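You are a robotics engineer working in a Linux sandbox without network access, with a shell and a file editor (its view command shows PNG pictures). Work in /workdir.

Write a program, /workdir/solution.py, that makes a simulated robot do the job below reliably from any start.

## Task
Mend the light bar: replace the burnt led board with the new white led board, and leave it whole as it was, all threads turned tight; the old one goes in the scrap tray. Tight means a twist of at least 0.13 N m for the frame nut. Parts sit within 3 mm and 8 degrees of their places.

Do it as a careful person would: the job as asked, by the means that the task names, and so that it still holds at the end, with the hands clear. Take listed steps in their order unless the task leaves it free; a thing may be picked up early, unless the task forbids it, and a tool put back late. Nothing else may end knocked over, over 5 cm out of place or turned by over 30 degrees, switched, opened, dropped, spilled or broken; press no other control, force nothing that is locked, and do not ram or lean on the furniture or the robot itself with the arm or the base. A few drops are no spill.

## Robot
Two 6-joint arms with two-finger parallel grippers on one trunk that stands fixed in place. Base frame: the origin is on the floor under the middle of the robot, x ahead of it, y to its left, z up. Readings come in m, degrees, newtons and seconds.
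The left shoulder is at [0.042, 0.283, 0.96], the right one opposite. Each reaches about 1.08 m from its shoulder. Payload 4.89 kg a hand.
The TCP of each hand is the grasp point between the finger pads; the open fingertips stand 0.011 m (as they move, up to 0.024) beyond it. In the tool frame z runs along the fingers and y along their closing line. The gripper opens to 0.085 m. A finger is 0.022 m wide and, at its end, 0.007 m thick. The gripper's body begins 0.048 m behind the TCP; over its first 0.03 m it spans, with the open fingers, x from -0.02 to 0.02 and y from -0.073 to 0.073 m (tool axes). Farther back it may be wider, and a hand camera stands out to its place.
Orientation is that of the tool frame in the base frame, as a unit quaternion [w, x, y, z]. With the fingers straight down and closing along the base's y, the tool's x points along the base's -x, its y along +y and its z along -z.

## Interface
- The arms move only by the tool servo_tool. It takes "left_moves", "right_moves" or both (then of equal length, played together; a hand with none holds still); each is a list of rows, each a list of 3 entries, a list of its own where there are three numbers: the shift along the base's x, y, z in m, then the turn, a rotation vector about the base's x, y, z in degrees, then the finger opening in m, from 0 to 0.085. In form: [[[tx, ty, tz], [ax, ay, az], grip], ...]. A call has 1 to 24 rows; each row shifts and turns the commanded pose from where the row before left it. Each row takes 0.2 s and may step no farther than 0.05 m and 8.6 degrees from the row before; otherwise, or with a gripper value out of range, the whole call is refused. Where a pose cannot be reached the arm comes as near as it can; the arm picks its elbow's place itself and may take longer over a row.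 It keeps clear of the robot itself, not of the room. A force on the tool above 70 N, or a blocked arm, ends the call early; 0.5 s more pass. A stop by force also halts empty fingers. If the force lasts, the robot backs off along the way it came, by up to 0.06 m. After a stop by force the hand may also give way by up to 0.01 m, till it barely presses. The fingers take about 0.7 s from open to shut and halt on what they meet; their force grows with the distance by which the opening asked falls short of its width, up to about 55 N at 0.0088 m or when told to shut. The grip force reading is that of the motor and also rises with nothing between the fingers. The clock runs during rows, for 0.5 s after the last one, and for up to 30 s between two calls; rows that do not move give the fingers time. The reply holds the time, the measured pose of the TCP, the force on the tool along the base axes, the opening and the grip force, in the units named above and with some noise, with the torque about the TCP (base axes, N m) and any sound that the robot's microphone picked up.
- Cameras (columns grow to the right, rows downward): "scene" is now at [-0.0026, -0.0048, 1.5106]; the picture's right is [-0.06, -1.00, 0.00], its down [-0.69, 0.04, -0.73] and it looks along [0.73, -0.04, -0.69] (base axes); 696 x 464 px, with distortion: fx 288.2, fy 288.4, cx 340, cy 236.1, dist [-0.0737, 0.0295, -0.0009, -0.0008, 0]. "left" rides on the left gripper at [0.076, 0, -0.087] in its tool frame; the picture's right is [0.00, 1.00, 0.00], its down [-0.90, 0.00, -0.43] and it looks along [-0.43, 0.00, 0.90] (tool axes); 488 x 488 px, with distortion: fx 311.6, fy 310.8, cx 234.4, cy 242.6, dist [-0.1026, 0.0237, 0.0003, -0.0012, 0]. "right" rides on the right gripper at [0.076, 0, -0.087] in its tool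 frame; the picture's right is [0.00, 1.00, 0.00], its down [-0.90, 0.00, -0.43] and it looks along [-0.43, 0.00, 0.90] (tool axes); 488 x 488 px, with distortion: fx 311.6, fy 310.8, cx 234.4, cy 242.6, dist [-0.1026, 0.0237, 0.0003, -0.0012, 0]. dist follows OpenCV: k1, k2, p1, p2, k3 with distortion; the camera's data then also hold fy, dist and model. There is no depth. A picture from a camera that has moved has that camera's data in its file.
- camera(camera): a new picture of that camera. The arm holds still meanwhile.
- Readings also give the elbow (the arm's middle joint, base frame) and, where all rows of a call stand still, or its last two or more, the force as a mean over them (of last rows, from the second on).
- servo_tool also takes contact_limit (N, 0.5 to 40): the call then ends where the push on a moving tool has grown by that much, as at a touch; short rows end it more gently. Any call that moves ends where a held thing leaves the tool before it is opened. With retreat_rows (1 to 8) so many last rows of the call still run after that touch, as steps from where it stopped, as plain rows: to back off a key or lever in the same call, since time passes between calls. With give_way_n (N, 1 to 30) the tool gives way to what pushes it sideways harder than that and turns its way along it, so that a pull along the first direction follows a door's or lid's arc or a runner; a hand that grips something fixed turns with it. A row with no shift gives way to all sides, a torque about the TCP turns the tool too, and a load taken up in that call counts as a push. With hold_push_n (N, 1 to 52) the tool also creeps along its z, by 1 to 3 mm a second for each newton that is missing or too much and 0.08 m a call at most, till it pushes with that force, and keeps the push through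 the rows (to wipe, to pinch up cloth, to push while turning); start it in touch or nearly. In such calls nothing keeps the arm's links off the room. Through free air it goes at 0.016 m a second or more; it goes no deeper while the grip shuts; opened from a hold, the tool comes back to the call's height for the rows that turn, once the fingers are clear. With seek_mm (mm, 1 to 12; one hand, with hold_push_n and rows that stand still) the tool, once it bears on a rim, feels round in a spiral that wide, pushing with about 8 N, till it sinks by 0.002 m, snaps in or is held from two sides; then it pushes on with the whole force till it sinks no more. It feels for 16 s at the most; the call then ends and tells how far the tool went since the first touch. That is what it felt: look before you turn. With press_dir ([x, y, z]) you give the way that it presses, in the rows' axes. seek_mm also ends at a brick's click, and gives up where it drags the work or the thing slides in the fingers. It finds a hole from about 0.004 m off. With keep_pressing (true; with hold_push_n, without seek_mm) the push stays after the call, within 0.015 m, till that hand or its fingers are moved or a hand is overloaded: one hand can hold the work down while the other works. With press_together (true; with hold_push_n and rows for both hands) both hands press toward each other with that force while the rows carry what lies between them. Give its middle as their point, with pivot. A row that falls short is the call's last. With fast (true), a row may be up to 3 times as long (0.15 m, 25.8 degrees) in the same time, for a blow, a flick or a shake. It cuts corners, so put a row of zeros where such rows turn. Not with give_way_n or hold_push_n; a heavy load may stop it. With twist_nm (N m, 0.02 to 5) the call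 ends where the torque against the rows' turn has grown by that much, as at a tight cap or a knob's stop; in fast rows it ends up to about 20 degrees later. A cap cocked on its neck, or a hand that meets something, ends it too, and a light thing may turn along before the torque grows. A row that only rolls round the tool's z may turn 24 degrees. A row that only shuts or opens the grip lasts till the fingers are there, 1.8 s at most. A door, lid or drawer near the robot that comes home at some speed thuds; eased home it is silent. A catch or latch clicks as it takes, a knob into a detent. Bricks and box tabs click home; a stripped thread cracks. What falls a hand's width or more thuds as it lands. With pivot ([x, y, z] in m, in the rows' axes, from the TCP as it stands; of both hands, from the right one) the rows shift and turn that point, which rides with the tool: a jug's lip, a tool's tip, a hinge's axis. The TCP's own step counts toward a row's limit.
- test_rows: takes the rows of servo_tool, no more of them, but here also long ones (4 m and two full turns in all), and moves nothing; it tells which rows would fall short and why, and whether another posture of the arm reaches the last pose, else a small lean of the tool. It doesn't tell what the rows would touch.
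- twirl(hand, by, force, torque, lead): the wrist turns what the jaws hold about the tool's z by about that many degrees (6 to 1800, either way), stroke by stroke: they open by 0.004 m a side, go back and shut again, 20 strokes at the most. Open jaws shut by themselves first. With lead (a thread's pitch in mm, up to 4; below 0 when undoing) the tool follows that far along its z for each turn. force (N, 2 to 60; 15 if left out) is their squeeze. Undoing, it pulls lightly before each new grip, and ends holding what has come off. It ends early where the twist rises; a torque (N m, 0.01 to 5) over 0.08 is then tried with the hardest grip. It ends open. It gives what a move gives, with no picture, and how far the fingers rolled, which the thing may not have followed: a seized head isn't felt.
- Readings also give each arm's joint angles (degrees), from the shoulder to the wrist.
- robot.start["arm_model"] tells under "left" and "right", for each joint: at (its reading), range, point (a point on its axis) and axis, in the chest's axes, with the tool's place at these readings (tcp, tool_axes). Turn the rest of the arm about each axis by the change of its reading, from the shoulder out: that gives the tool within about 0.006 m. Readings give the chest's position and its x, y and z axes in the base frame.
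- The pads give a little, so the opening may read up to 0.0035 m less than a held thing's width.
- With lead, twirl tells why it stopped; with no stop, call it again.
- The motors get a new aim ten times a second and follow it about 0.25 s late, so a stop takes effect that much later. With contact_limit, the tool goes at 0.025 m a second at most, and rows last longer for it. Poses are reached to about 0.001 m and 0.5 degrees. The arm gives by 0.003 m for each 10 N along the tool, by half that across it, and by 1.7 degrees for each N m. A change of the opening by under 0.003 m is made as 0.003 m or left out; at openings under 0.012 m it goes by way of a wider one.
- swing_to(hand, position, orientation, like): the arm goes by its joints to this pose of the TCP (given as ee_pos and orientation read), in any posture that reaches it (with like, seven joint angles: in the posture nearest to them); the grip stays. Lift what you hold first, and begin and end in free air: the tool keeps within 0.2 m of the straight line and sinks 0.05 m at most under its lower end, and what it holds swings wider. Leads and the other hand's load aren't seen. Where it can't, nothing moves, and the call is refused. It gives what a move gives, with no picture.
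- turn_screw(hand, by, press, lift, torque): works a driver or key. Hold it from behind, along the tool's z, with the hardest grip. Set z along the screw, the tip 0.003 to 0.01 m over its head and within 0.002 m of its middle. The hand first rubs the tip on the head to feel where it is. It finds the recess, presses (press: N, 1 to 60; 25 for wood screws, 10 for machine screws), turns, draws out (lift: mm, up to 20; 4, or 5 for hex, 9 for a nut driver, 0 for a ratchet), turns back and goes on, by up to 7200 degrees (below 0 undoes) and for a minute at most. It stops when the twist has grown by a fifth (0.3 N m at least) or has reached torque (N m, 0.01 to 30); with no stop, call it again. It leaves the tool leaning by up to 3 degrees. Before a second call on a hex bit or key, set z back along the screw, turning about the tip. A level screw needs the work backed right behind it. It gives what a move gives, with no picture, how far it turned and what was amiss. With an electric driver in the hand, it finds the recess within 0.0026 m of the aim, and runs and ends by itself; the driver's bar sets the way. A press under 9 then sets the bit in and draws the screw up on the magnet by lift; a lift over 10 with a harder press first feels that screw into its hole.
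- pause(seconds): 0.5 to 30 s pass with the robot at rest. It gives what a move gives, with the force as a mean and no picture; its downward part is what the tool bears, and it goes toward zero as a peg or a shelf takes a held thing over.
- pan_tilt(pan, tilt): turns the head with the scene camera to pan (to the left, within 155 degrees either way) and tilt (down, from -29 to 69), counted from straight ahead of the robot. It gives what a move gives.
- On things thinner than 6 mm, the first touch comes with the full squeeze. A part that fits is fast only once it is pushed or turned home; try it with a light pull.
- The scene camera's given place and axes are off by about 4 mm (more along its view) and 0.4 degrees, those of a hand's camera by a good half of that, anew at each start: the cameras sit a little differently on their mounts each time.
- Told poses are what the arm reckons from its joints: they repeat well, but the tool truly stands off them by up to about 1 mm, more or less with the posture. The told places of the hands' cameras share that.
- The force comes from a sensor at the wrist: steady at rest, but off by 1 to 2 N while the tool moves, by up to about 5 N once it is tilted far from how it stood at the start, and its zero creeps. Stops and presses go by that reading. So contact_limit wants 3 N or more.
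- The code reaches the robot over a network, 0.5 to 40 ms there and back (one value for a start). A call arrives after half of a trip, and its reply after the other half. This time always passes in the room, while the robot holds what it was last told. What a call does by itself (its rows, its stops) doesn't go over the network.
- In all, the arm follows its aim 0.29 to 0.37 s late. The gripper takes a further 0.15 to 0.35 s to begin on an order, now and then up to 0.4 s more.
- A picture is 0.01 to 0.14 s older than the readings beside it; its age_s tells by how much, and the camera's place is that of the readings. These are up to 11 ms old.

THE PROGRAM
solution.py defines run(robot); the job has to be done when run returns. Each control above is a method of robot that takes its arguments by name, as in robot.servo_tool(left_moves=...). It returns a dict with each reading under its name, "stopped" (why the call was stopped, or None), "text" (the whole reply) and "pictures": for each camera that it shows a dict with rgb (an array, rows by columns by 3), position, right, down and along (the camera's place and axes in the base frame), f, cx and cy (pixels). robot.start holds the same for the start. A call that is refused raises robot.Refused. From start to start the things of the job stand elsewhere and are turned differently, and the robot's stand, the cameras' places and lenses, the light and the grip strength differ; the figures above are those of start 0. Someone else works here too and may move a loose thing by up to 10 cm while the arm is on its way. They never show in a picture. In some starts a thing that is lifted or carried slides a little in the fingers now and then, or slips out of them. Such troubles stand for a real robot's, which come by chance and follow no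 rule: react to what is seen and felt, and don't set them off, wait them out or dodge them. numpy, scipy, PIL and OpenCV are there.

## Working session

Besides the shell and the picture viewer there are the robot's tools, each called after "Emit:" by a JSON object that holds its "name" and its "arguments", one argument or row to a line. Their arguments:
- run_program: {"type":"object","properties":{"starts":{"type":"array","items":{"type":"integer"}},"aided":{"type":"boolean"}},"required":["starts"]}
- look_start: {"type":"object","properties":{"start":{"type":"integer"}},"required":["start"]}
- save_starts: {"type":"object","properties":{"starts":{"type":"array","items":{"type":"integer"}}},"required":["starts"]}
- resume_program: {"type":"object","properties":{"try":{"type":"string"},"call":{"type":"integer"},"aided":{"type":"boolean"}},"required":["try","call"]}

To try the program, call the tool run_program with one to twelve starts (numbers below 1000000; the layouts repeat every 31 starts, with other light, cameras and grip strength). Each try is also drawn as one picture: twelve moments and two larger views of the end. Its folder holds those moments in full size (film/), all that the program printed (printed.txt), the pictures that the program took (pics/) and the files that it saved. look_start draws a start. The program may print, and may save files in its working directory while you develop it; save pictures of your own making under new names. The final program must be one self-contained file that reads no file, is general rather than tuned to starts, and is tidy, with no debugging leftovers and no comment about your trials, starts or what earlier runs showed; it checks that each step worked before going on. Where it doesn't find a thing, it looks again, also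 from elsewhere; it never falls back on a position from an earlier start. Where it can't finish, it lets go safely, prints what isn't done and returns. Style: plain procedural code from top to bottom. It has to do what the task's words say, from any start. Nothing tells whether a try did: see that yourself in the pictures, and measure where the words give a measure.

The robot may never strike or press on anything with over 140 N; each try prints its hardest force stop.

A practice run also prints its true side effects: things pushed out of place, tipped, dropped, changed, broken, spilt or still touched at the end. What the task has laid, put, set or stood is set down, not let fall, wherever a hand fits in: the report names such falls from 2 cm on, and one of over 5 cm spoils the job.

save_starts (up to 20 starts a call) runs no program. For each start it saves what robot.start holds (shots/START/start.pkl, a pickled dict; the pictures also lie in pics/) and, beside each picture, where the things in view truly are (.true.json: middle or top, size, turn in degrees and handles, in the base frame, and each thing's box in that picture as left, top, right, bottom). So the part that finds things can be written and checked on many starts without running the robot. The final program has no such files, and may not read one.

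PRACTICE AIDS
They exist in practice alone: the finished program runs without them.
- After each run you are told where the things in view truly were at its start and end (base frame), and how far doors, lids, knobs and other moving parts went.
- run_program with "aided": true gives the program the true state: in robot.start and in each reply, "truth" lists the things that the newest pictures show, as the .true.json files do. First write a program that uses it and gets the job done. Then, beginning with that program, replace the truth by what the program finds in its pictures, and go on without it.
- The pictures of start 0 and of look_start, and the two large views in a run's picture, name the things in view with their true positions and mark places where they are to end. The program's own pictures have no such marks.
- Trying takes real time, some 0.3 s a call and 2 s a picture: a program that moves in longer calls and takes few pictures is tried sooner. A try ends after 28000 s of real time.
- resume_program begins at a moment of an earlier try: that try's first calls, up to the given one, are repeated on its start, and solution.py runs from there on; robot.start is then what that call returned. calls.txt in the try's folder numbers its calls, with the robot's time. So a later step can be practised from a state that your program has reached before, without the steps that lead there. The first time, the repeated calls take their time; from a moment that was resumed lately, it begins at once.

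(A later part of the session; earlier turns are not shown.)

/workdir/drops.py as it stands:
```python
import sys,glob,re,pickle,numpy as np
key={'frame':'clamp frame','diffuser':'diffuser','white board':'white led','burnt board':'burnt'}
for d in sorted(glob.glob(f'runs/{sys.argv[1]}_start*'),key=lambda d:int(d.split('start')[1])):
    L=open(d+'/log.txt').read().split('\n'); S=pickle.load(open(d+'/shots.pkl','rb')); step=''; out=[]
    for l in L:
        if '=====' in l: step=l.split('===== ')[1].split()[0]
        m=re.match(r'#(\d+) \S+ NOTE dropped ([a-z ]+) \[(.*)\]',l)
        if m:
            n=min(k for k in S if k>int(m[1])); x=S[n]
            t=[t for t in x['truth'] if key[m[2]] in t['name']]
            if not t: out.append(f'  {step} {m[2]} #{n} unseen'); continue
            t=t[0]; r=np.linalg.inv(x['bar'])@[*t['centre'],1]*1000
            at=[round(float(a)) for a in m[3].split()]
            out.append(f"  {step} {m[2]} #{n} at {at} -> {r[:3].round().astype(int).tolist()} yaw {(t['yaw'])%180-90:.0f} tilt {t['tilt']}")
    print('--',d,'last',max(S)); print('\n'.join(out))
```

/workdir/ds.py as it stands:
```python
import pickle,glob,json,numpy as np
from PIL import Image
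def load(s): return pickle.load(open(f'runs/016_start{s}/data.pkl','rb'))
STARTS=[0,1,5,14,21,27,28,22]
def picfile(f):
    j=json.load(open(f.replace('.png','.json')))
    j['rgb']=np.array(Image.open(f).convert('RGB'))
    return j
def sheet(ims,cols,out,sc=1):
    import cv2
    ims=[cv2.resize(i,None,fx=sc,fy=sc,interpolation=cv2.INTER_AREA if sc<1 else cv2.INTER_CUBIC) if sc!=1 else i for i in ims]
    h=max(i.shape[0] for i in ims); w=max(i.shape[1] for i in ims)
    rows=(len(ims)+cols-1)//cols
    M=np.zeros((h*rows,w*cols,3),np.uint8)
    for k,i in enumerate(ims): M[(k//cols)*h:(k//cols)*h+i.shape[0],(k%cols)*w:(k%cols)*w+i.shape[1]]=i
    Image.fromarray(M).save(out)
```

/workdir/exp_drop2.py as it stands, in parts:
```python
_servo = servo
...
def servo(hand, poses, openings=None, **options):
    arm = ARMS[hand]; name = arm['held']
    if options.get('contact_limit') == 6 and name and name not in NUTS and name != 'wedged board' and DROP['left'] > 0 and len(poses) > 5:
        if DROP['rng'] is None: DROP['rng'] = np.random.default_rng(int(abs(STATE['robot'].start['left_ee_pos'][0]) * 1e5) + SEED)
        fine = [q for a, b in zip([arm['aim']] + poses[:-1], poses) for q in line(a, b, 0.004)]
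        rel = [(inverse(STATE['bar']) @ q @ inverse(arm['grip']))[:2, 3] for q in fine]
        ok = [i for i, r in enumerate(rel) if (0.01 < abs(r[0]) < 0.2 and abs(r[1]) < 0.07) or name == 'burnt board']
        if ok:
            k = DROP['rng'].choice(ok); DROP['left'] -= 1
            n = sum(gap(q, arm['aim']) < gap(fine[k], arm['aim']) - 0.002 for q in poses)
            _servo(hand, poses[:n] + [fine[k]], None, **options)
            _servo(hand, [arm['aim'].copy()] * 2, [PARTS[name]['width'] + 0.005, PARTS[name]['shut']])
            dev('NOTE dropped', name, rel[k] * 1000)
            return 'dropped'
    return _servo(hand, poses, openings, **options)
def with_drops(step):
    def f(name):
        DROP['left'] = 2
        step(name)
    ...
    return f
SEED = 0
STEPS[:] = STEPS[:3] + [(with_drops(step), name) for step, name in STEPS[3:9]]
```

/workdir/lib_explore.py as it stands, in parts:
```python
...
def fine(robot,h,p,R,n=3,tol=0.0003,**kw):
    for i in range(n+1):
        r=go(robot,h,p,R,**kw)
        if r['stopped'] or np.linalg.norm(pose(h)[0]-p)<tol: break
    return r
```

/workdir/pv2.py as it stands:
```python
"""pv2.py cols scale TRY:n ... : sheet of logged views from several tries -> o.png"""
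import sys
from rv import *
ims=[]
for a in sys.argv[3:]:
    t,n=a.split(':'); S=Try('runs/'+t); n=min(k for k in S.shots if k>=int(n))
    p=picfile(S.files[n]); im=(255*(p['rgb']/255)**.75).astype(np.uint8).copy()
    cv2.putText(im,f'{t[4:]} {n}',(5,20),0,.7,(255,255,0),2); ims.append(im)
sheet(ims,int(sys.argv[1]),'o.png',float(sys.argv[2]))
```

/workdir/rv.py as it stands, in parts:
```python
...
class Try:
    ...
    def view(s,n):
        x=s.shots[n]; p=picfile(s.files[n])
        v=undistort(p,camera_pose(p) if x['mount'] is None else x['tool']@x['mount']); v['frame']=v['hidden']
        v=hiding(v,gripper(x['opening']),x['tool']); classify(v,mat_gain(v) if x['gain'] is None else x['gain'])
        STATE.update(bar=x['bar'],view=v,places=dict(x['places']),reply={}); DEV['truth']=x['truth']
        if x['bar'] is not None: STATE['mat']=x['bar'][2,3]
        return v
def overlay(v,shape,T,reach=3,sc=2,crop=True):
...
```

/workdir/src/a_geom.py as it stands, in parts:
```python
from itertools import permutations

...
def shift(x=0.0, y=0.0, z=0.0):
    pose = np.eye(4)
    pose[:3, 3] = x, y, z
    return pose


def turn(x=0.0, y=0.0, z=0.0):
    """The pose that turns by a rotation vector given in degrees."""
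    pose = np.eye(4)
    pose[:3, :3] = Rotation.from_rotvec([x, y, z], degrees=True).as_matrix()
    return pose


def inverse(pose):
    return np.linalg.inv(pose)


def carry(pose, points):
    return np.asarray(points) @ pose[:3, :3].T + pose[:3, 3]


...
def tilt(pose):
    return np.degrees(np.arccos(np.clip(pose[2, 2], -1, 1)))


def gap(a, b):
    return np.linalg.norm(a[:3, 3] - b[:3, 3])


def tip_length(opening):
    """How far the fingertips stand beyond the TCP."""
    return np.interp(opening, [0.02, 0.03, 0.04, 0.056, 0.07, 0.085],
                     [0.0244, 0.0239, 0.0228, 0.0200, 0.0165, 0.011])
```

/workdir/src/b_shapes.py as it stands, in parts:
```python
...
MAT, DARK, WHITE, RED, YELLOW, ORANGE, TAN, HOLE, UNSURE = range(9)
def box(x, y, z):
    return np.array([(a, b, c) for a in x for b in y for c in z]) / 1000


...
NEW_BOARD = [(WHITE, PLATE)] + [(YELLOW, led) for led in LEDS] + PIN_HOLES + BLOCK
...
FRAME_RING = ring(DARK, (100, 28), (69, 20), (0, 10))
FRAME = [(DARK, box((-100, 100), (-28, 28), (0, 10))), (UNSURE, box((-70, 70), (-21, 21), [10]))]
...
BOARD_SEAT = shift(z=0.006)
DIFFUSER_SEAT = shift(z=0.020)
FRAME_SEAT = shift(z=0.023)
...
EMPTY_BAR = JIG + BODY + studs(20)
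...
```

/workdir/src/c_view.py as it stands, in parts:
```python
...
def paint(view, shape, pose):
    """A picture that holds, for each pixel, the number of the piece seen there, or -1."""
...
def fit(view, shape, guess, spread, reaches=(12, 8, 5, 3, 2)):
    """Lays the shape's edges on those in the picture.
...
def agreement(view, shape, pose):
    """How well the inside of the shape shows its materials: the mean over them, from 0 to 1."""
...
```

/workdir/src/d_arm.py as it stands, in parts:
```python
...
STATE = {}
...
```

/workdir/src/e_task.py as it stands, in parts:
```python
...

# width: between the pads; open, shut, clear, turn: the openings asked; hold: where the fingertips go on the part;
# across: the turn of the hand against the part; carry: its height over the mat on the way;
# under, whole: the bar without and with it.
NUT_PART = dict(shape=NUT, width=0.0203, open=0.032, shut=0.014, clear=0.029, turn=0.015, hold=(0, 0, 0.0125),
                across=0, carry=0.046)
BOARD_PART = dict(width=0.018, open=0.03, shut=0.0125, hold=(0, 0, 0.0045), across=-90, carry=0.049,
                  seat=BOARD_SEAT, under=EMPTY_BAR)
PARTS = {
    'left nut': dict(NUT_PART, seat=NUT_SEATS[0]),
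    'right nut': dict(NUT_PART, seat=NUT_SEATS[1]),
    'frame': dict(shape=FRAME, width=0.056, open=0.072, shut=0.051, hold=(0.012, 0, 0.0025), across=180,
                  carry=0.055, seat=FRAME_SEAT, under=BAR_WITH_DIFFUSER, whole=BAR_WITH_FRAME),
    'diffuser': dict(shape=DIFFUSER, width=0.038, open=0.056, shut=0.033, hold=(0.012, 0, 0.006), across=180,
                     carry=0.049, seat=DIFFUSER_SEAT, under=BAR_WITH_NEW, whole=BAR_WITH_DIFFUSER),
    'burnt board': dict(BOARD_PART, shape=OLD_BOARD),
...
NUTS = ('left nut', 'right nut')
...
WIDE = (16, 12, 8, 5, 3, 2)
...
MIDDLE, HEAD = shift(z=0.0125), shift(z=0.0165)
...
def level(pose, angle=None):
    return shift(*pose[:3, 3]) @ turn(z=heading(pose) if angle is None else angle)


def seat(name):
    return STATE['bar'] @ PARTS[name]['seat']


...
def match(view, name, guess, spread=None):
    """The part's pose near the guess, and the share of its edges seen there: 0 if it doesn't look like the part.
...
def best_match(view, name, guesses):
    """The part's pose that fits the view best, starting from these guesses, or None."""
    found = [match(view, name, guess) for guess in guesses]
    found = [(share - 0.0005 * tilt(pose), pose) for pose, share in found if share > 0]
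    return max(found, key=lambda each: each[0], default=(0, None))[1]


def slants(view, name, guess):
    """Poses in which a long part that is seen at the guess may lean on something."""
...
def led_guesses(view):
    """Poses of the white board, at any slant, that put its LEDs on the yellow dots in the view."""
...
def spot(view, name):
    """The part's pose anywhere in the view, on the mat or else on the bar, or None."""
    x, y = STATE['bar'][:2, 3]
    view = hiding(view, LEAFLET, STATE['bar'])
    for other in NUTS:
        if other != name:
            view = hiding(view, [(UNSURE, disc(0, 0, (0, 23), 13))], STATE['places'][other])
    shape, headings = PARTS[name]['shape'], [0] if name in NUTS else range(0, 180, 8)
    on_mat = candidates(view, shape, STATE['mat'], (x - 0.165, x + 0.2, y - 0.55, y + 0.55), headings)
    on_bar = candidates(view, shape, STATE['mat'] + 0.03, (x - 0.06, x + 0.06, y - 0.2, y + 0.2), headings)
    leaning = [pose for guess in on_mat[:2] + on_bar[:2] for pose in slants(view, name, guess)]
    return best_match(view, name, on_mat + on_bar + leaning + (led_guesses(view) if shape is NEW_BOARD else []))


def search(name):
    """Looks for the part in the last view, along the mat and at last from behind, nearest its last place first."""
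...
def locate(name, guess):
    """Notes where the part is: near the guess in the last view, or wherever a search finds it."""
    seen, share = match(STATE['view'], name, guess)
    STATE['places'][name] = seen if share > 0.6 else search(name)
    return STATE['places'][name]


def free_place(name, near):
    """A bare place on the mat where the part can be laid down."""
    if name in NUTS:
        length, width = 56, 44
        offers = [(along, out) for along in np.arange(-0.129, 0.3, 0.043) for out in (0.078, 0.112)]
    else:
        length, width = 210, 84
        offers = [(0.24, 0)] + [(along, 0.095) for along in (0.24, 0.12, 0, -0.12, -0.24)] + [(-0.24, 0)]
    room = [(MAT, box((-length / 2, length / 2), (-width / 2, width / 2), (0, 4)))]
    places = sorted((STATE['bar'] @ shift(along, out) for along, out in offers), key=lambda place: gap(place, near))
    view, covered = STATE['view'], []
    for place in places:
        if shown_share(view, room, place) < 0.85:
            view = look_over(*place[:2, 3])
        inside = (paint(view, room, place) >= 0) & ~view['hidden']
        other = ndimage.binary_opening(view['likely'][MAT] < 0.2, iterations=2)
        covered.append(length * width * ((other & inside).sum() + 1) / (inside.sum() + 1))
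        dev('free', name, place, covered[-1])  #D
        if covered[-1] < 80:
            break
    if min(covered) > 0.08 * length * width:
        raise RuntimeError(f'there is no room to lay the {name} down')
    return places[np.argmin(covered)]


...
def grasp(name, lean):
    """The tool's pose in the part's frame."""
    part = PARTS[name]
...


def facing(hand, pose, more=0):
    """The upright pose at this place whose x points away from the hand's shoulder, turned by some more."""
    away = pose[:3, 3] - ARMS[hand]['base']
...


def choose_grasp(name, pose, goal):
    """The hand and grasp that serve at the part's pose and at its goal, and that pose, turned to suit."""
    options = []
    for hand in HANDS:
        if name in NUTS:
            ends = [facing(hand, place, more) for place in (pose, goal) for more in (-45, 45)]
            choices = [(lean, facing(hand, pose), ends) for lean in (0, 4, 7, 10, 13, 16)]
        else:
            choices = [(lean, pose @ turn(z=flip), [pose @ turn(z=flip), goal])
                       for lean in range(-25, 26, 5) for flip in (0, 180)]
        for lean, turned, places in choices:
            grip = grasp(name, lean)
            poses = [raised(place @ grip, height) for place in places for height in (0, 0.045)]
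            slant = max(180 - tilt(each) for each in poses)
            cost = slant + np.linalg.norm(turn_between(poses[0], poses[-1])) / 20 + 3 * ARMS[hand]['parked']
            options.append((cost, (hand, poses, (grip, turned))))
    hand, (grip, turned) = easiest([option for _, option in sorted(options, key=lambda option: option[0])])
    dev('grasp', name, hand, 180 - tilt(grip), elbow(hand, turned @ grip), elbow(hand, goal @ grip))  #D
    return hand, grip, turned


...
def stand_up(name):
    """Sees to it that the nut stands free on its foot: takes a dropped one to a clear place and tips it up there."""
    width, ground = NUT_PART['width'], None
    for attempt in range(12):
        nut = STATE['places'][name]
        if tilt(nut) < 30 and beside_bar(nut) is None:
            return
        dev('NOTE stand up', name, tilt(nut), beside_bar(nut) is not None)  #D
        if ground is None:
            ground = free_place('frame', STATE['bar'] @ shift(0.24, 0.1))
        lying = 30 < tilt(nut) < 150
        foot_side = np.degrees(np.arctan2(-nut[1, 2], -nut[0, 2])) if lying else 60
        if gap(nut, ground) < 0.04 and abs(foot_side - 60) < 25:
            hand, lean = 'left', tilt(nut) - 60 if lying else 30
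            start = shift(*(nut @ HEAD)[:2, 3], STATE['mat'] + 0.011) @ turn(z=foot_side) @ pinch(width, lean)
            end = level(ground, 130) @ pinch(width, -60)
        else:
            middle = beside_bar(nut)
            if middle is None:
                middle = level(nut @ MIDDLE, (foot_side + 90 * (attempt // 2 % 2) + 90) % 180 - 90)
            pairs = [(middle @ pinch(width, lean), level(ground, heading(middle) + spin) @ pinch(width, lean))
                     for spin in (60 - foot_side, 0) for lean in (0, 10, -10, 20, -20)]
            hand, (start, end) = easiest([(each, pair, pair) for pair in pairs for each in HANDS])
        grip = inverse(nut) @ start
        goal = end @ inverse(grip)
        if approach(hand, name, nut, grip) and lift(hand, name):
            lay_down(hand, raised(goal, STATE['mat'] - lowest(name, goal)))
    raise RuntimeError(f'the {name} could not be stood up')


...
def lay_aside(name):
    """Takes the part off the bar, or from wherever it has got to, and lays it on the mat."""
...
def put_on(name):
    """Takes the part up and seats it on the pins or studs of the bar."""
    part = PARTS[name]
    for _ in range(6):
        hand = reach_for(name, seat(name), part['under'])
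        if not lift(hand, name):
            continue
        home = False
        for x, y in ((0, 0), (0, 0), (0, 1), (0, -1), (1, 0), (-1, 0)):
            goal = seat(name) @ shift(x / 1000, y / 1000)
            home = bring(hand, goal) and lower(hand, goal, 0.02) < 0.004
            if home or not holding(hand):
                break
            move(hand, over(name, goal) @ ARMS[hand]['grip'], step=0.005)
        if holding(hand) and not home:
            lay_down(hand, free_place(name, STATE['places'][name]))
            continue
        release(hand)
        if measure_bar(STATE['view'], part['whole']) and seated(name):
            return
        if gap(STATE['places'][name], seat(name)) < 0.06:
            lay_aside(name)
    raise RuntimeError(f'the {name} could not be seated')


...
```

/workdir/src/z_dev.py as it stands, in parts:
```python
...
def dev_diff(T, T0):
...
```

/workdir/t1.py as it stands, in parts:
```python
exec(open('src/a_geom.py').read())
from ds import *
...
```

View /workdir/o.png

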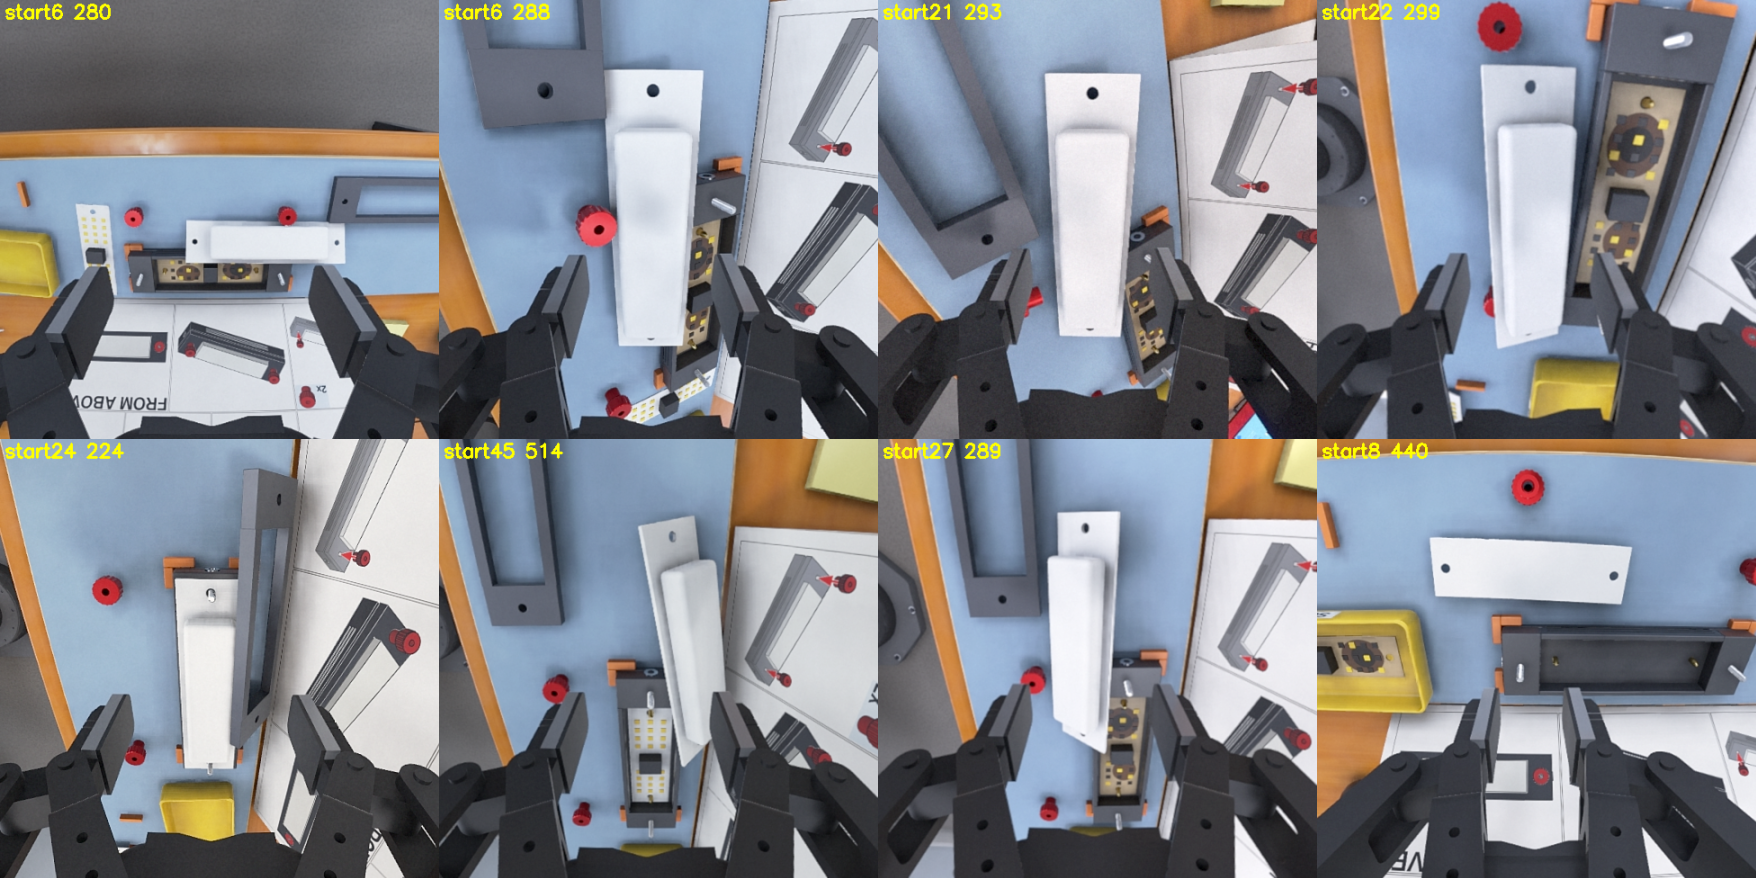

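```bash
cd /workdir
cat > t25.py <<'EOF'
"""pose errors for long parts lying tilted (not held) in a run's views"""
from rv import *
import sys,multiprocessing as mp
import rv
key={'frame':'clamp frame','diffuser':'diffuser','white board':'white led','burnt board':'burnt'}
def job(d):
    rv.dev=lambda *a:None
    S=Try(d); out=[]; seen=set()
    L=open(d+'/log.txt').read()
    for n in sorted(S.shots):
        x=S.shots[n]
        if n<150 or x['held']: continue
        for name,k in key.items():
            if not re.search(rf'#{n} \S+ sight {name}',L): continue
            t=[t for t in x['truth'] if k in t['name']]
            if not t or t[0]['tilt']<5 or name not in x['places']: continue
            t=t[0]; sig=(name,t['tilt'],tuple(np.round(x['tool'][:3,3],2)))
            if sig in seen: continue
            seen.add(sig)
            v=S.view(n); g=x['places'][name]
            h={'frame':.005,'diffuser':.011}.get(name,.0065)
            def err(q): return '     none' if q is None else f"{np.linalg.norm(carry(q,[0,0,h])-t['centre'])*1000:5.1f} {tilt(q)-t['tilt']:3.0f}"
            a,sa=match(v,name,g); b=METHOD(v,name,g)
            out.append(f"{d[9:]} {n} {name} t{t['tilt']} | {err(a if sa>.6 else None)} {sa:.2f} | {err(b)} | {err(spot(v,name))}")
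    return out
def METHOD(v,name,g): return best_match(v,name,[g]+slants(v,name,g))
if __name__=='__main__':
    with mp.Pool(6) as p: R=[l for o in p.map(job,sorted(glob.glob(f'runs/{sys.argv[1]}_*'))) for l in o]
    def bad(f):
        w=f.split(); return 'none' in f or float(w[0])>3.5 or abs(float(w[1]))>4
    B=np.array([[bad(f) for f in l.split('|')[1:]] for l in R]); print(len(R),B.sum(0))
    for l,b in zip(R,B):
        if b[2] or (b[1] and 'none' not in l.split('|')[2]) or (b[0] and 'none' not in l.split('|')[1]): print(l)
EOF
nproc; time OMP_NUM_THREADS=1 python3 t25.py 028
```

```text
2
133 [61 35 24]
start13 347 white board t17 |      none 0.53 |   6.7  -2 |   1.2  -0
start22 206 frame t14 |      none 0.54 |  11.2  -0 |   1.5   1
start22 293 diffuser t21 |   3.3 -17 0.82 |   0.9   0 |   0.9   0
start22 299 diffuser t21 |   3.1 -13 0.81 |   1.0  -0 |   1.0  -0
start24 224 frame t53 |      none 0.00 |      none |  27.1 -53
start24 230 frame t53 |      none 0.00 |      none |  22.2 -30
start24 233 frame t53 |      none 0.00 |      none |  22.9 -29
start24 236 frame t53 |      none 0.00 |      none |   9.3   2
start27 229 frame t7 |   0.6  -1 0.77 |   0.6  -1 |   9.4   3
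start27 289 diffuser t38 |   6.4 -38 0.71 |   2.1  -1 |   2.2  -1
start29 218 frame t8 |  28.1  -3 0.66 |   1.4  -0 |   1.5  -0
start29 224 frame t8 |      none 0.59 |  23.1  -2 |   1.3  -0
start29 239 frame t8 |   0.8  -1 0.78 |   0.8  -1 |   4.5  14
start29 317 burnt board t8 |      none 0.00 |  20.1  21 |   0.5   1
start29 332 burnt board t22 |      none 0.00 |      none |  14.1  -7
start29 335 burnt board t22 |   2.9  -0 0.88 |   3.1  -0 |   4.6  -2
start29 338 burnt board t22 |   0.7   1 0.96 |   0.7   1 |   7.2  -4
start29 578 frame t13 |  15.9 -13 0.66 |  15.9 -13 |   1.0   0
start3 343 burnt board t32 |      none 0.00 |      none |   3.0 -20
start3 346 burnt board t32 |   1.3  -2 0.98 |   1.3  -2 |   3.1 -27
start3 349 burnt board t32 |   1.6  -3 0.89 |   1.6  -3 |  14.4  24
start3 361 burnt board t10 |   5.0  -1 0.91 |   1.7   1 |   1.7   0
start45 366 burnt board t15 |      none 0.00 |  14.0  47 |   1.6   0
start6 262 diffuser t17 |   0.5  -1 1.00 |   0.5  -1 |   2.5  -8
start74 249 frame t14 |      none 0.00 |  11.7   1 |   1.5   0
start74 346 diffuser t10 |      none 0.00 |  56.0   1 |   1.1  -0
start8 204 frame t14 |  14.2 -14 0.62 |  12.0  -0 |   0.6  -1
start8 440 white board t180 |      none 0.00 |      none |      none
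start8 443 white board t180 |      none 0.00 |      none |      none
start8 446 white board t180 |      none 0.00 |      none |      none
start8 450 white board t180 |      none 0.00 |      none |      none
start8 454 white board t180 |      none 0.00 |      none |      none
start8 458 white board t180 |      none 0.00 |      none |      none
start8 462 white board t180 |      none 0.00 |      none |      none
start8 466 white board t180 |      none 0.00 |      none |      none
start8 470 white board t180 |      none 0.00 |      none |      none
start8 473 white board t180 |      none 0.00 |      none |      none
start8 477 white board t180 |      none 0.00 |      none |      none
real	5m10.493s
user	9m18.203s
sys	0m1.584s
```

```bash
cd /workdir && python3 - <<'EOF'
p='src/e_task.py'; s=open(p).read()
def rep(a,b,n=1):
    global s
    assert s.count(a)==n,(a,s.count(a)); s=s.replace(a,b)
rep('''    leaning = [pose for guess in on_mat[:2] + on_bar[:2] for pose in slants(view, name, guess)]
    return best_match(view, name, on_mat + on_bar + leaning + (led_guesses(view) if shape is NEW_BOARD else []))
''','''    last = [STATE['places'][name]] if name in STATE['places'] else []
    leaning = [pose for guess in last + on_mat[:2] + on_bar[:2] for pose in slants(view, name, guess)]
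    return best_match(view, name, last + on_mat + on_bar + leaning + (led_guesses(view) if shape is NEW_BOARD else []))
''')
rep('''    """Notes where the part is: near the guess in the last view, or wherever a search finds it."""
    seen, share = match(STATE['view'], name, guess)
    STATE['places'][name] = seen if share > 0.6 else search(name)
    return STATE['places'][name]
''','''    """Notes where the part is: at the guess in the last view, or wherever a search finds it."""
    seen, share = match(STATE['view'], name, guess)
    as_expected = name in NUTS or share > 0.9 or (share > 0.6 and gap(seen, guess) < 0.004)
    STATE['places'][name] = seen if share else guess
    return seen if share and as_expected else search(name)
''')
old=s[s.index("def free_place("):s.index("    view, covered = STATE['view'], []")]
rep(old,'''def free_place(name, near, size=None):
    """A bare place on the mat where the part can be laid down. Where it lies itself counts as bare."""
    length, width = size or PARTS[name]['room']
    if name in NUTS and not size:
        offers = [(along, out) for along in np.arange(-0.129, 0.3, 0.043) for out in (0.078, 0.112)]
    else:
        offers = [(along / 1000, 0.095) for along in range(-300, 301, 30) if abs(along) + length / 2 < 365]
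        offers += [(0.24, 0), (-0.24, 0)]
    room = [(MAT, box((-length / 2, length / 2), (-width / 2, width / 2), (0, 4)))]
    places = sorted((STATE['bar'] @ shift(along, out) for along, out in offers), key=lambda place: gap(place, near))
''')
rep('''        other = ndimage.binary_opening(view['likely'][MAT] < 0.2, iterations=2)
''','''        own = ndimage.binary_dilation(paint(view, PARTS[name]['shape'], STATE['places'][name]) >= 0, iterations=4)
        other = ndimage.binary_opening((view['likely'][MAT] < 0.2) & ~own, iterations=2)
''')
rep("free_place('frame', STATE['bar'] @ shift(0.24, 0.1))","free_place(name, STATE['bar'] @ shift(0.24, 0.1), PARTS['frame']['room'])")
rep("across=0, carry=0.046)","across=0, carry=0.046, room=(56, 44))")
rep("                  seat=BOARD_SEAT, under=EMPTY_BAR)","                  room=(146, 70), seat=BOARD_SEAT, under=EMPTY_BAR)")
rep("carry=0.055, seat=FRAME_SEAT","carry=0.055, room=(210, 84), seat=FRAME_SEAT")
rep("carry=0.049, seat=DIFFUSER_SEAT","carry=0.049, room=(210, 84), seat=DIFFUSER_SEAT")
rep("# across: the turn of the hand against the part; carry: its height over the mat on the way;\n# under, whole: the bar without and with it.",
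    "# across: the turn of the hand against the part; carry: its height over the mat on the way;\n# room: the space it needs on the mat (mm); under, whole: the bar without and with it.")
rep('''        if gap(STATE['places'][name], seat(name)) < 0.06:
            lay_aside(name)
''','''        along, out = (inverse(STATE['bar']) @ STATE['places'][name])[:2, 3]
        if abs(along) < 0.21 and abs(out) < 0.075:
            lay_aside(name)
''')
rep('''def choose_grasp(name, pose, goal):''','''def cramped(name, pose):
    """Whether the open fingertips, with the tool at this pose, would meet the mat or a nut."""
    half, tip = 500 * PARTS[name]['open'], 1000 * tip_length(PARTS[name]['width'])
    tips = carry(pose, box((-7, 7), (-half - 6, -half, half, half + 6), [tip]))
    heads = [(STATE['places'][nut] @ HEAD)[:3, 3] for nut in NUTS]
    return tips[:, 2].min() < STATE['mat'] or any(np.linalg.norm(tips - head, axis=1).min() < 0.022 for head in heads)


def choose_grasp(name, pose, goal):''')
rep('''            choices = [(lean, facing(hand, pose), ends) for lean in (0, 4, 7, 10, 13, 16)]
        else:
            choices = [(lean, pose @ turn(z=flip), [pose @ turn(z=flip), goal])
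                       for lean in range(-25, 26, 5) for flip in (0, 180)]
        for lean, turned, places in choices:
            grip = grasp(name, lean)
''','''            choices = [(grasp(name, lean), facing(hand, pose), ends) for lean in (0, 4, 7, 10, 13, 16)]
        else:
            choices = []
            for lean, turned in product(range(-25, 26, 5), (pose, pose @ turn(z=180))):
                grips = [shift(*offset) @ grasp(name, lean) for offset in PARTS[name]['leeway']]
                choices.append((min(grips, key=lambda grip: cramped(name, turned @ grip)), turned, [turned, goal]))
        for grip, turned, places in choices:
''')
rep("room=(146, 70), seat","leeway=[(0, 0, 0), (0, 0, 0.003)], room=(146, 70), seat")
rep("carry=0.055, room=(210, 84), seat=FRAME_SEAT","leeway=[(x, 0, z) for z in (0, 0.003) for x in (0, -0.025, 0.025)],\n                  carry=0.055, room=(210, 84), seat=FRAME_SEAT")
rep("carry=0.049, room=(210, 84), seat=DIFFUSER_SEAT","leeway=[(x, 0, z) for z in (0, 0.003, 0.006) for x in (0, -0.025, 0.025, -0.045)],\n                     carry=0.049, room=(210, 84), seat=DIFFUSER_SEAT")
rep("hold: where the fingertips go on the part;\n# across","hold: where the fingertips go on the part;\n# leeway: shifts from there, where they are cramped; across")
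open(p,'w').write(s)
p='src/a_geom.py'; s=open(p).read()
rep("import permutations","import permutations, product"); open(p,'w').write(s)
p='exp_drop2.py'; s=open(p).read()
rep("""            n = sum(gap(q, arm['aim']) < gap(fine[k], arm['aim']) - 0.002 for q in poses)
            _servo(hand, poses[:n] + [fine[k]], None, **options)""","""            _servo(hand, fine[:k + 1], None, **options)""")
rep("DROP['left'] = 2","DROP['left'] = 1"); rep("SEED = 0","SEED = 1")
open(p,'w').write(s)
EOF
sed -n 1,32p src/e_task.py; grep -n "def make_ready" -A22 src/e_task.py | head -30
```

```text
# ---------------------------------------------------------------- finding things

WORK_HEIGHT = 0.76
AIMED_TWIST, LEAST_TWIST = 0.235, 0.17

# width: between the pads; open, shut, clear, turn: the openings asked; hold: where the fingertips go on the part;
# leeway: shifts from there, where they are cramped; across: the turn of the hand against the part; carry: its height over the mat on the way;
# room: the space it needs on the mat (mm); under, whole: the bar without and with it.
NUT_PART = dict(shape=NUT, width=0.0203, open=0.032, shut=0.014, clear=0.029, turn=0.015, hold=(0, 0, 0.0125),
                across=0, carry=0.046, room=(56, 44))
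BOARD_PART = dict(width=0.018, open=0.03, shut=0.0125, hold=(0, 0, 0.0045), across=-90, carry=0.049,
                  leeway=[(0, 0, 0), (0, 0, 0.003)], room=(146, 70), seat=BOARD_SEAT, under=EMPTY_BAR)
PARTS = {
    'left nut': dict(NUT_PART, seat=NUT_SEATS[0]),
    'right nut': dict(NUT_PART, seat=NUT_SEATS[1]),
    'frame': dict(shape=FRAME, width=0.056, open=0.072, shut=0.051, hold=(0.012, 0, 0.0025), across=180,
                  leeway=[(x, 0, z) for z in (0, 0.003) for x in (0, -0.025, 0.025)],
                  carry=0.055, room=(210, 84), seat=FRAME_SEAT, under=BAR_WITH_DIFFUSER, whole=BAR_WITH_FRAME),
    'diffuser': dict(shape=DIFFUSER, width=0.038, open=0.056, shut=0.033, hold=(0.012, 0, 0.006), across=180,
                     leeway=[(x, 0, z) for z in (0, 0.003, 0.006) for x in (0, -0.025, 0.025, -0.045)],
                     carry=0.049, room=(210, 84), seat=DIFFUSER_SEAT, under=BAR_WITH_NEW, whole=BAR_WITH_DIFFUSER),
    'burnt board': dict(BOARD_PART, shape=OLD_BOARD),
    'white board': dict(BOARD_PART, shape=NEW_BOARD, whole=BAR_WITH_NEW),
    'wedged board': dict(BOARD_PART, shape=NEW_BOARD, width=0.04, open=0.054, shut=0.034, carry=0.062),
    'tray': dict(shape=TRAY),
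}
NUTS = ('left nut', 'right nut')

APRON = [(MAT, box((-130, 130), (-50, 120), [0]))]
LEAFLET = [(UNSURE, np.vstack([box((-215, 215), [-62], [0]), box((-215, 215), [-215], [260])]))]
AROUND_POCKET = ring(UNSURE, (140, 70), (71, 23.5), [20])
WIDE = (16, 12, 8, 5, 3, 2)
536:def make_ready(name):
537-    """Finds the new board. If it stands aslant, takes its raised end by the edges and lays it flat."""
538-    places, wedged = STATE['places'], 'wedged board'
539-    places[wedged] = search(name)
540-    for _ in range(6):
541-        board = places[name] = places[wedged] @ turn(z=180 * (places[wedged][2, 0] < 0))
542-        if tilt(board) < 35:
543-            return
544-        place, options = free_place(name, board), []
545-        for lean in (50, 55, 60, 65, 70):
546-            for hand in HANDS:
547-                grip = shift(0.053, 0, 0.005) @ pinch(PARTS[wedged]['width'], -lean)
548-                above, goal = raised(backed(board @ grip, 0.045), 0.06), level(place, 105 * ARMS[hand]['side'])
549-                options.append((hand, [above, board @ grip, goal @ grip], (grip, above, goal)))
550-        hand, (grip, above, goal) = easiest(options)
551-        dev('NOTE lay flat', hand, board, posture(hand, board @ grip), posture(hand, goal @ grip))  #D
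552-        park(hand)
553-        travel(hand, above, PARTS[wedged]['open'])
554-        if approach(hand, wedged, board, grip) and lift(hand, wedged):
555-            lay_down(hand, raised(goal, 0.005))
556-    raise RuntimeError(f'the {name} could not be laid flat')
557-
558-
```

```bash
cd /workdir && python3 - <<'EOF'
p='src/e_task.py'; s=open(p).read()
def rep(a,b,n=1):
    global s
    assert s.count(a)==n,(a,s.count(a)); s=s.replace(a,b)
rep("place, options = free_place(name, board), []","place, options = free_place(name, STATE['bar'], PARTS['frame']['room']), []")
rep("((0, 0), (0, 0), (0, 1), (0, -1), (1, 0), (-1, 0))","((0, 0), (0, 0), (1.2, 0), (-1.2, 0), (0, 1), (0, -1), (2.4, 0), (-2.4, 0))")
open(p,'w').write(s)
EOF
cat > t26.py <<'EOF'
"""in-hand frame fits with two models"""
from rv import *
import rv; rv.dev=lambda *a:None
R=[]
for d in sorted(glob.glob('runs/02[67]_*')):
    S=Try(d)
    for n in sorted(S.shots):
        x=S.shots[n]
        if x['held']!='frame': continue
        t=[t for t in x['truth'] if 'clamp frame' in t['name']]
        if not t: continue
        v=S.view(n); b=x['tool']@inverse(x['grip']); c=np.abs(x['grip'][:3,1]); sp=tuple(np.concatenate([3.5-3.2*c,.3+5*c]))
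        near=gap(level(b),x['bar'])<.08; row=[near,*((carry(b,[0,0,.005])-t[0]['centre'])*1000)]
        for shape in (FRAME,FRAME_RING):
            q,sh=fit(v,shape,b,sp,WIDE); row+=[*((carry(q,[0,0,.005])-t[0]['centre'])*1000),sh,agreement(v,shape,q)]
        R.append(row)
R=np.array(R); np.save('t26.npy',R)
for near in (0,1):
    r=R[R[:,0]==near]; print(near,len(r))
    for nm,k in (('believed',1),('solid',4),('ring',9)):
        print('  ',nm,'mean',r[:,k:k+3].mean(0),'sd',r[:,k:k+3].std(0),'max',np.abs(r[:,k:k+3]).max(0), 'share/agree min',r[:,k+3:k+5].min(0) if k>1 else '')
EOF
time python3 t26.py
```

```text
0 51
   believed mean [ 0.01 -0.14 -0.23] sd [0.39 0.89 0.97] max [0.89 3.19 3.93] share/agree min 
   solid mean [-0.   -0.4  -0.38] sd [0.42 0.4  0.49] max [0.93 1.54 1.23] share/agree min [0.93 0.84]
   ring mean [ 0.02 -0.35 -0.17] sd [0.42 0.41 0.45] max [0.97 1.56 1.13] share/agree min [0.7 0.8]
1 55
   believed mean [-0.   -0.09 -0.39] sd [0.39 0.84 0.54] max [0.94 2.27 1.75] share/agree min 
   solid mean [ 0.01 -0.06 -0.33] sd [0.4  1.   0.47] max [0.94 2.89 1.18] share/agree min [0.81 0.81]
   ring mean [ 0.05 -0.14 -0.41] sd [0.4  0.91 0.47] max [0.9  2.88 1.44] share/agree min [0.54 0.81]
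real	0m15.442s
user	0m15.533s
sys	0m0.333s
```

```bash
cd /workdir && cat > t27.py <<'EOF'
from rv import *
import rv; rv.dev=lambda *a:None
ims=[]
for d in ('runs/027_start39','runs/027_start59'):
    S=Try(d)
    for n in sorted(S.shots):
        x=S.shots[n]
        if x['held']!='frame': continue
        t=[t for t in x['truth'] if 'clamp frame' in t['name']]
        v=S.view(n); b=x['tool']@inverse(x['grip']); c=np.abs(x['grip'][:3,1]); sp=tuple(np.concatenate([3.5-3.2*c,.3+5*c]))
        e0=(carry(b,[0,0,.005])-t[0]['centre'])*1000; o=[]
        for shape in (FRAME,FRAME_RING):
            q,sh=fit(v,shape,b,sp,WIDE); e=(carry(q,[0,0,.005])-t[0]['centre'])*1000; o+=[e,round(sh,2),dev_diff(q,b)[4].round(1)]
        print(d[-2:],n,round(gap(level(b),x['bar']),2),e0,*o)
        if abs(o[0][1])>2 and len(ims)<3: ims.append(overlay(v,FRAME_RING,q,sc=2,crop=False)[:760,250:850])
sheet(ims,3,'o.png',1)
EOF
python3 t27.py
```

```text
39 201 0.06 [-0.12 -0.94 -0.67] [-0.17 -0.25 -0.93] 0.84 0.4 [-0.16 -0.36 -0.76] 0.63 0.6
39 204 0.26 [ 0.19  0.26 -1.2 ] [ 0.21 -0.1  -1.19] 0.99 -0.1 [ 0.2   0.02 -0.8 ] 0.86 0.0
39 313 0.26 [-0.54 -0.14 -0.66] [-0.67 -0.18 -1.1 ] 0.99 0.6 [-0.65 -0.05 -0.61] 0.93 0.6
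39 316 0.05 [-0.32  0.28 -0.61] [-0.29  1.09 -0.56] 0.81 0.2 [-0.28  0.32 -0.55] 0.61 0.2
39 324 0.05 [-0.12  0.99 -0.72] [-0.09  1.66 -0.66] 0.82 0.2 [-0.1   1.68 -0.3 ] 0.57 0.3
39 332 0.05 [ 0.41  1.36 -0.45] [ 0.4   1.58 -0.36] 0.81 -0.6 [ 0.4   1.58 -0.28] 0.57 -0.5
39 340 0.05 [-0.22  1.83 -0.83] [-0.22  2.53 -0.69] 0.81 -0.2 [-0.19  2.51 -0.85] 0.62 -0.1
39 348 0.05 [-0.55  2.27  0.01] [-0.56  2.1  -0.1 ] 0.81 -0.1 [-0.54  2.09 -0.06] 0.56 -0.1
39 356 0.06 [ 0.49  2.02 -0.14] [ 0.48  2.89 -0.01] 0.83 -0.1 [ 0.48  2.88 -0.12] 0.54 -0.1
39 364 0.25 [-0.39  2.79 -0.31] [-0.37 -0.39 -0.82] 0.99 -0.6 [-0.35 -0.27 -0.45] 0.93 -0.6
39 367 0.26 [ 0.41  3.19 -0.61] [ 0.43  0.02 -1.14] 0.94 -0.6 [ 0.55  0.12 -1.05] 0.84 -0.3
39 386 0.26 [-0.33 -0.74 -0.45] [-0.38 -0.46 -1.07] 0.98 0.6 [-0.38 -0.35 -0.65] 0.83 0.7
39 389 0.05 [-0.46 -0.39 -0.49] [-0.44 -0.25 -0.58] 0.86 0.1 [-0.42 -0.34 -0.35] 0.62 0.3
59 200 0.05 [-0.64 -0.87 -0.32] [-0.66 -1.18 -0.82] 0.93 0.4 [-0.6  -1.13 -1.13] 0.65 0.8
59 203 0.26 [-0.04 -1.5  -0.44] [-0.03 -1.47 -0.51] 0.98 0.1 [-0.01 -1.44 -0.5 ] 0.87 0.2
59 323 0.27 [-0.31 -2.27 -0.75] [-0.29 -1.54 -1.14] 1.0 0.4 [-0.3  -1.56 -0.94] 0.87 0.3
59 326 0.05 [-0.17 -0.66 -0.95] [-0.19 -0.69 -0.85] 0.94 -0.2 [-0.13 -0.63 -1.04] 0.66 0.1
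59 334 0.06 [-0.25 -1.55 -0.5 ] [-0.26 -1.56 -0.44] 0.92 0.1 [-0.2  -1.48 -0.69] 0.66 0.5
59 342 0.05 [ 0.16 -1.29 -1.19] [ 0.17 -1.26 -1.18] 0.95 0.3 [ 0.22 -1.21 -1.31] 0.66 0.5
59 350 0.05 [ 0.14 -1.58 -0.69] [ 0.13 -1.59 -0.66] 0.93 -0.0 [ 0.11 -1.59 -0.38] 0.69 -0.1
59 358 0.05 [-0.87 -1.05 -0.37] [-0.87 -1.09 -0.41] 0.92 -0.4 [-0.78 -1.   -0.71] 0.74 0.0
```

View /workdir/o.png

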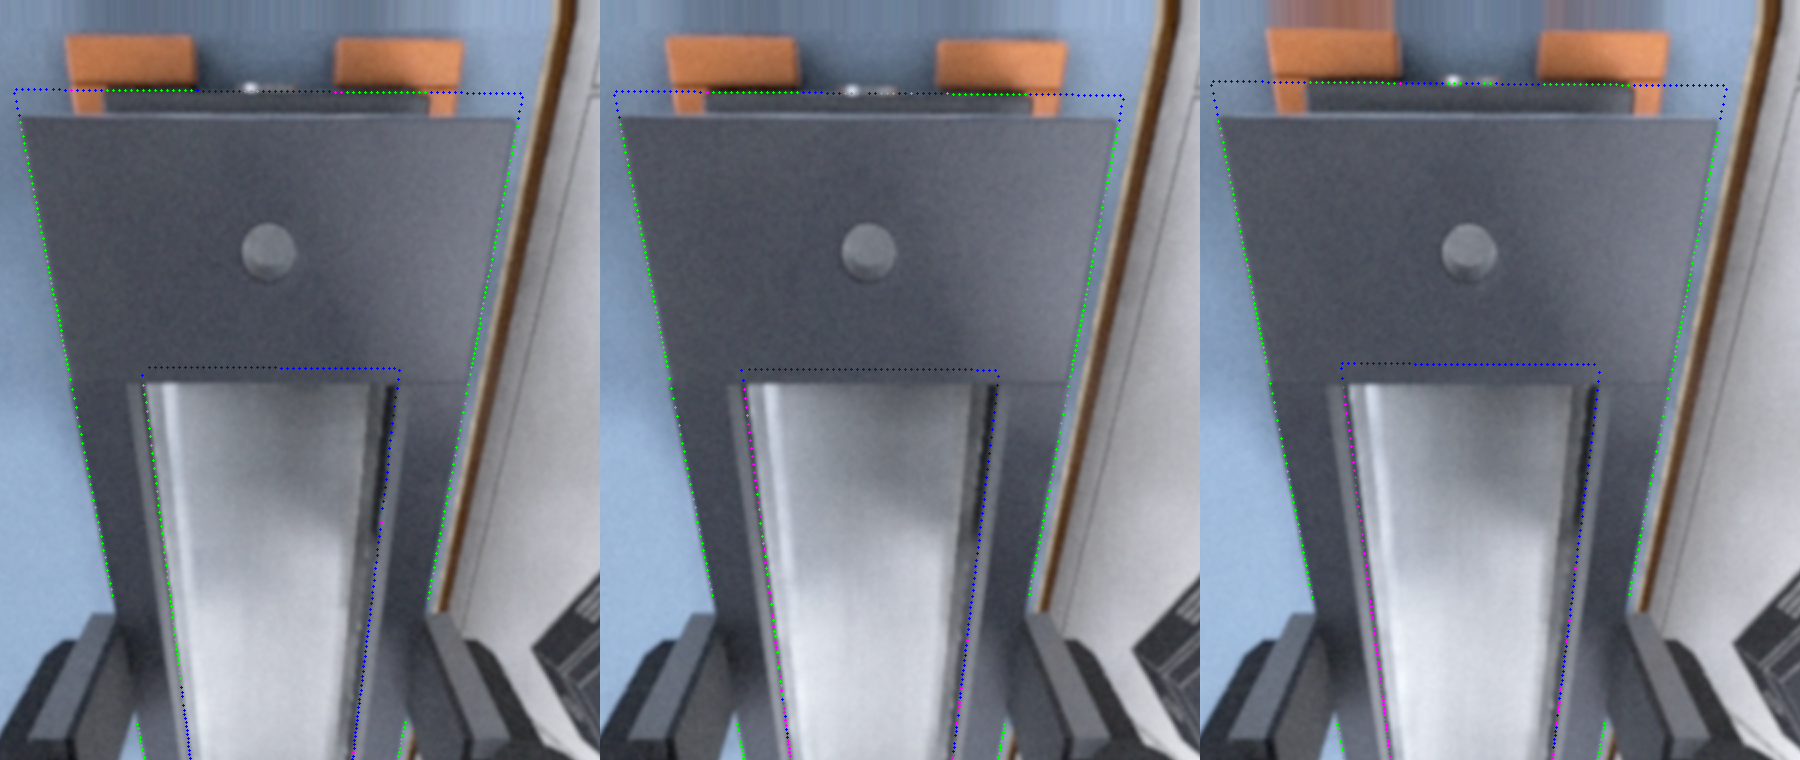

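```bash
cd /workdir && cat > t26.py <<'EOF'
"""frame fits with two models"""
from rv import *
import rv; rv.dev=lambda *a:None
NEW=FRAME_RING+[(UNSURE, box((-66, 66), (-22, 22), (0, 10)))]
OLD=[(DARK, box((-100, 100), (-28, 28), (0, 10))), (UNSURE, box((-70, 70), (-21, 21), [10]))]
R=[]
for d in sorted(glob.glob('runs/02[67]_*')):
    S=Try(d); L=open(d+'/log.txt').read()
    for n in sorted(S.shots):
        x=S.shots[n]
        if not re.search(rf'#{n} \S+ sight frame',L): continue
        t=[t for t in x['truth'] if 'clamp frame' in t['name']]
        if not t or t[0]['tilt']>5 or 'frame' not in x['places']: continue
        v=S.view(n); held=x['held']=='frame'
        b=x['tool']@inverse(x['grip']) if held else x['places']['frame']; c=np.abs(x['grip'][:3,1]); sp=tuple(np.concatenate([3.5-3.2*c,.3+5*c])) if held else None
        if held: b=b@shift(*-inverse(b)[:3,:3]@((carry(b,[0,0,.005])-t[0]['centre'])*[0,1,0]))@shift(np.random.uniform(-.0012,.0012))
        if np.linalg.norm(carry(b,[0,0,.005])-t[0]['centre'])>.008: continue
        row=[2*held+(gap(level(b),x['bar'])<.08)]
        for shape in (OLD,NEW):
            PARTS['frame']['shape']=shape
            q,sh=match(v,'frame',b,sp); row+=[*((carry(q,[0,0,.005])-t[0]['centre'])*1000),sh,agreement(v,shape,q)]
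        R.append(row)
R=np.array(R)
for k0,what in enumerate(('mat','seat','held mat','held bar')):
    r=R[R[:,0]==k0]; print(what,len(r))
    for nm,k in (('old',1),('new',6)):
        print('  ',nm,'mean',r[:,k:k+3].mean(0),'sd',r[:,k:k+3].std(0),'max',np.abs(r[:,k:k+3]).max(0), 'share/agree min',r[:,k+3:k+5].min(0),np.median(r[:,k+3]))
EOF
time python3 t26.py
```

```text
mat 48
   old mean [-0.16 -0.19 -0.52] sd [0.49 0.57 0.55] max [1.1  1.78 1.84] share/agree min [0.71 0.79] 0.7874785573143986
   new mean [-0.14 -0.2  -0.55] sd [0.49 0.57 0.55] max [1.11 1.76 1.86] share/agree min [0.67 0.79] 0.7466319519389883
seat 46
   old mean [-0.17 -0.17 -0.54] sd [0.38 0.53 0.53] max [1.11 1.29 2.03] share/agree min [0.8  0.84] 0.900990099009901
   new mean [-0.17 -0.2  -0.57] sd [0.38 0.54 0.59] max [1.11 1.31 1.98] share/agree min [0.73 0.83] 0.8449719121886319
held mat 50
   old mean [ 0.   -0.4  -0.37] sd [0.42 0.4  0.49] max [0.93 1.54 1.23] share/agree min [0.93 0.84] 0.9926724195777918
   new mean [ 0.02 -0.4  -0.46] sd [0.42 0.41 0.51] max [0.97 1.58 1.57] share/agree min [0.94 0.83] 0.9913248420419216
held bar 55
   old mean [ 0.01 -0.31 -0.36] sd [0.4  0.68 0.48] max [0.94 2.53 1.21] share/agree min [0.78 0.81] 0.9220338983050848
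   new mean [ 0.04 -0.29 -0.54] sd [0.4  0.68 0.49] max [0.9  2.51 1.52] share/agree min [0.82 0.82] 0.8964497041420119
real	0m32.698s
user	0m32.951s
sys	0m0.736s
```

```bash
cd /workdir && sed -e "s/q,sh=match(v,'frame',b,sp)/q,sh=match(hiding(v,[(UNSURE,box((s*92,s*104),(-28,28),[20])) for s in (-1,1)],x['bar']) if held else v,'frame',b,sp)/" -e "s/if not t or t\[0\]/if x['held']!='frame' or not t or t[0]/" -e "s/for k0,what in enumerate(('mat','seat','held mat','held bar'))/for k0,what in ((3,'held bar'),)/" t26.py > t28.py && python3 t28.py
```

```text
held bar 55
   old mean [ 0.01 -0.37 -0.37] sd [0.4  0.54 0.48] max [0.94 1.59 1.23] share/agree min [0.86 0.81] 0.9428571428571428
   new mean [ 0.04 -0.35 -0.55] sd [0.4  0.53 0.51] max [0.9  1.52 1.49] share/agree min [0.82 0.82] 0.9063444108761329
```

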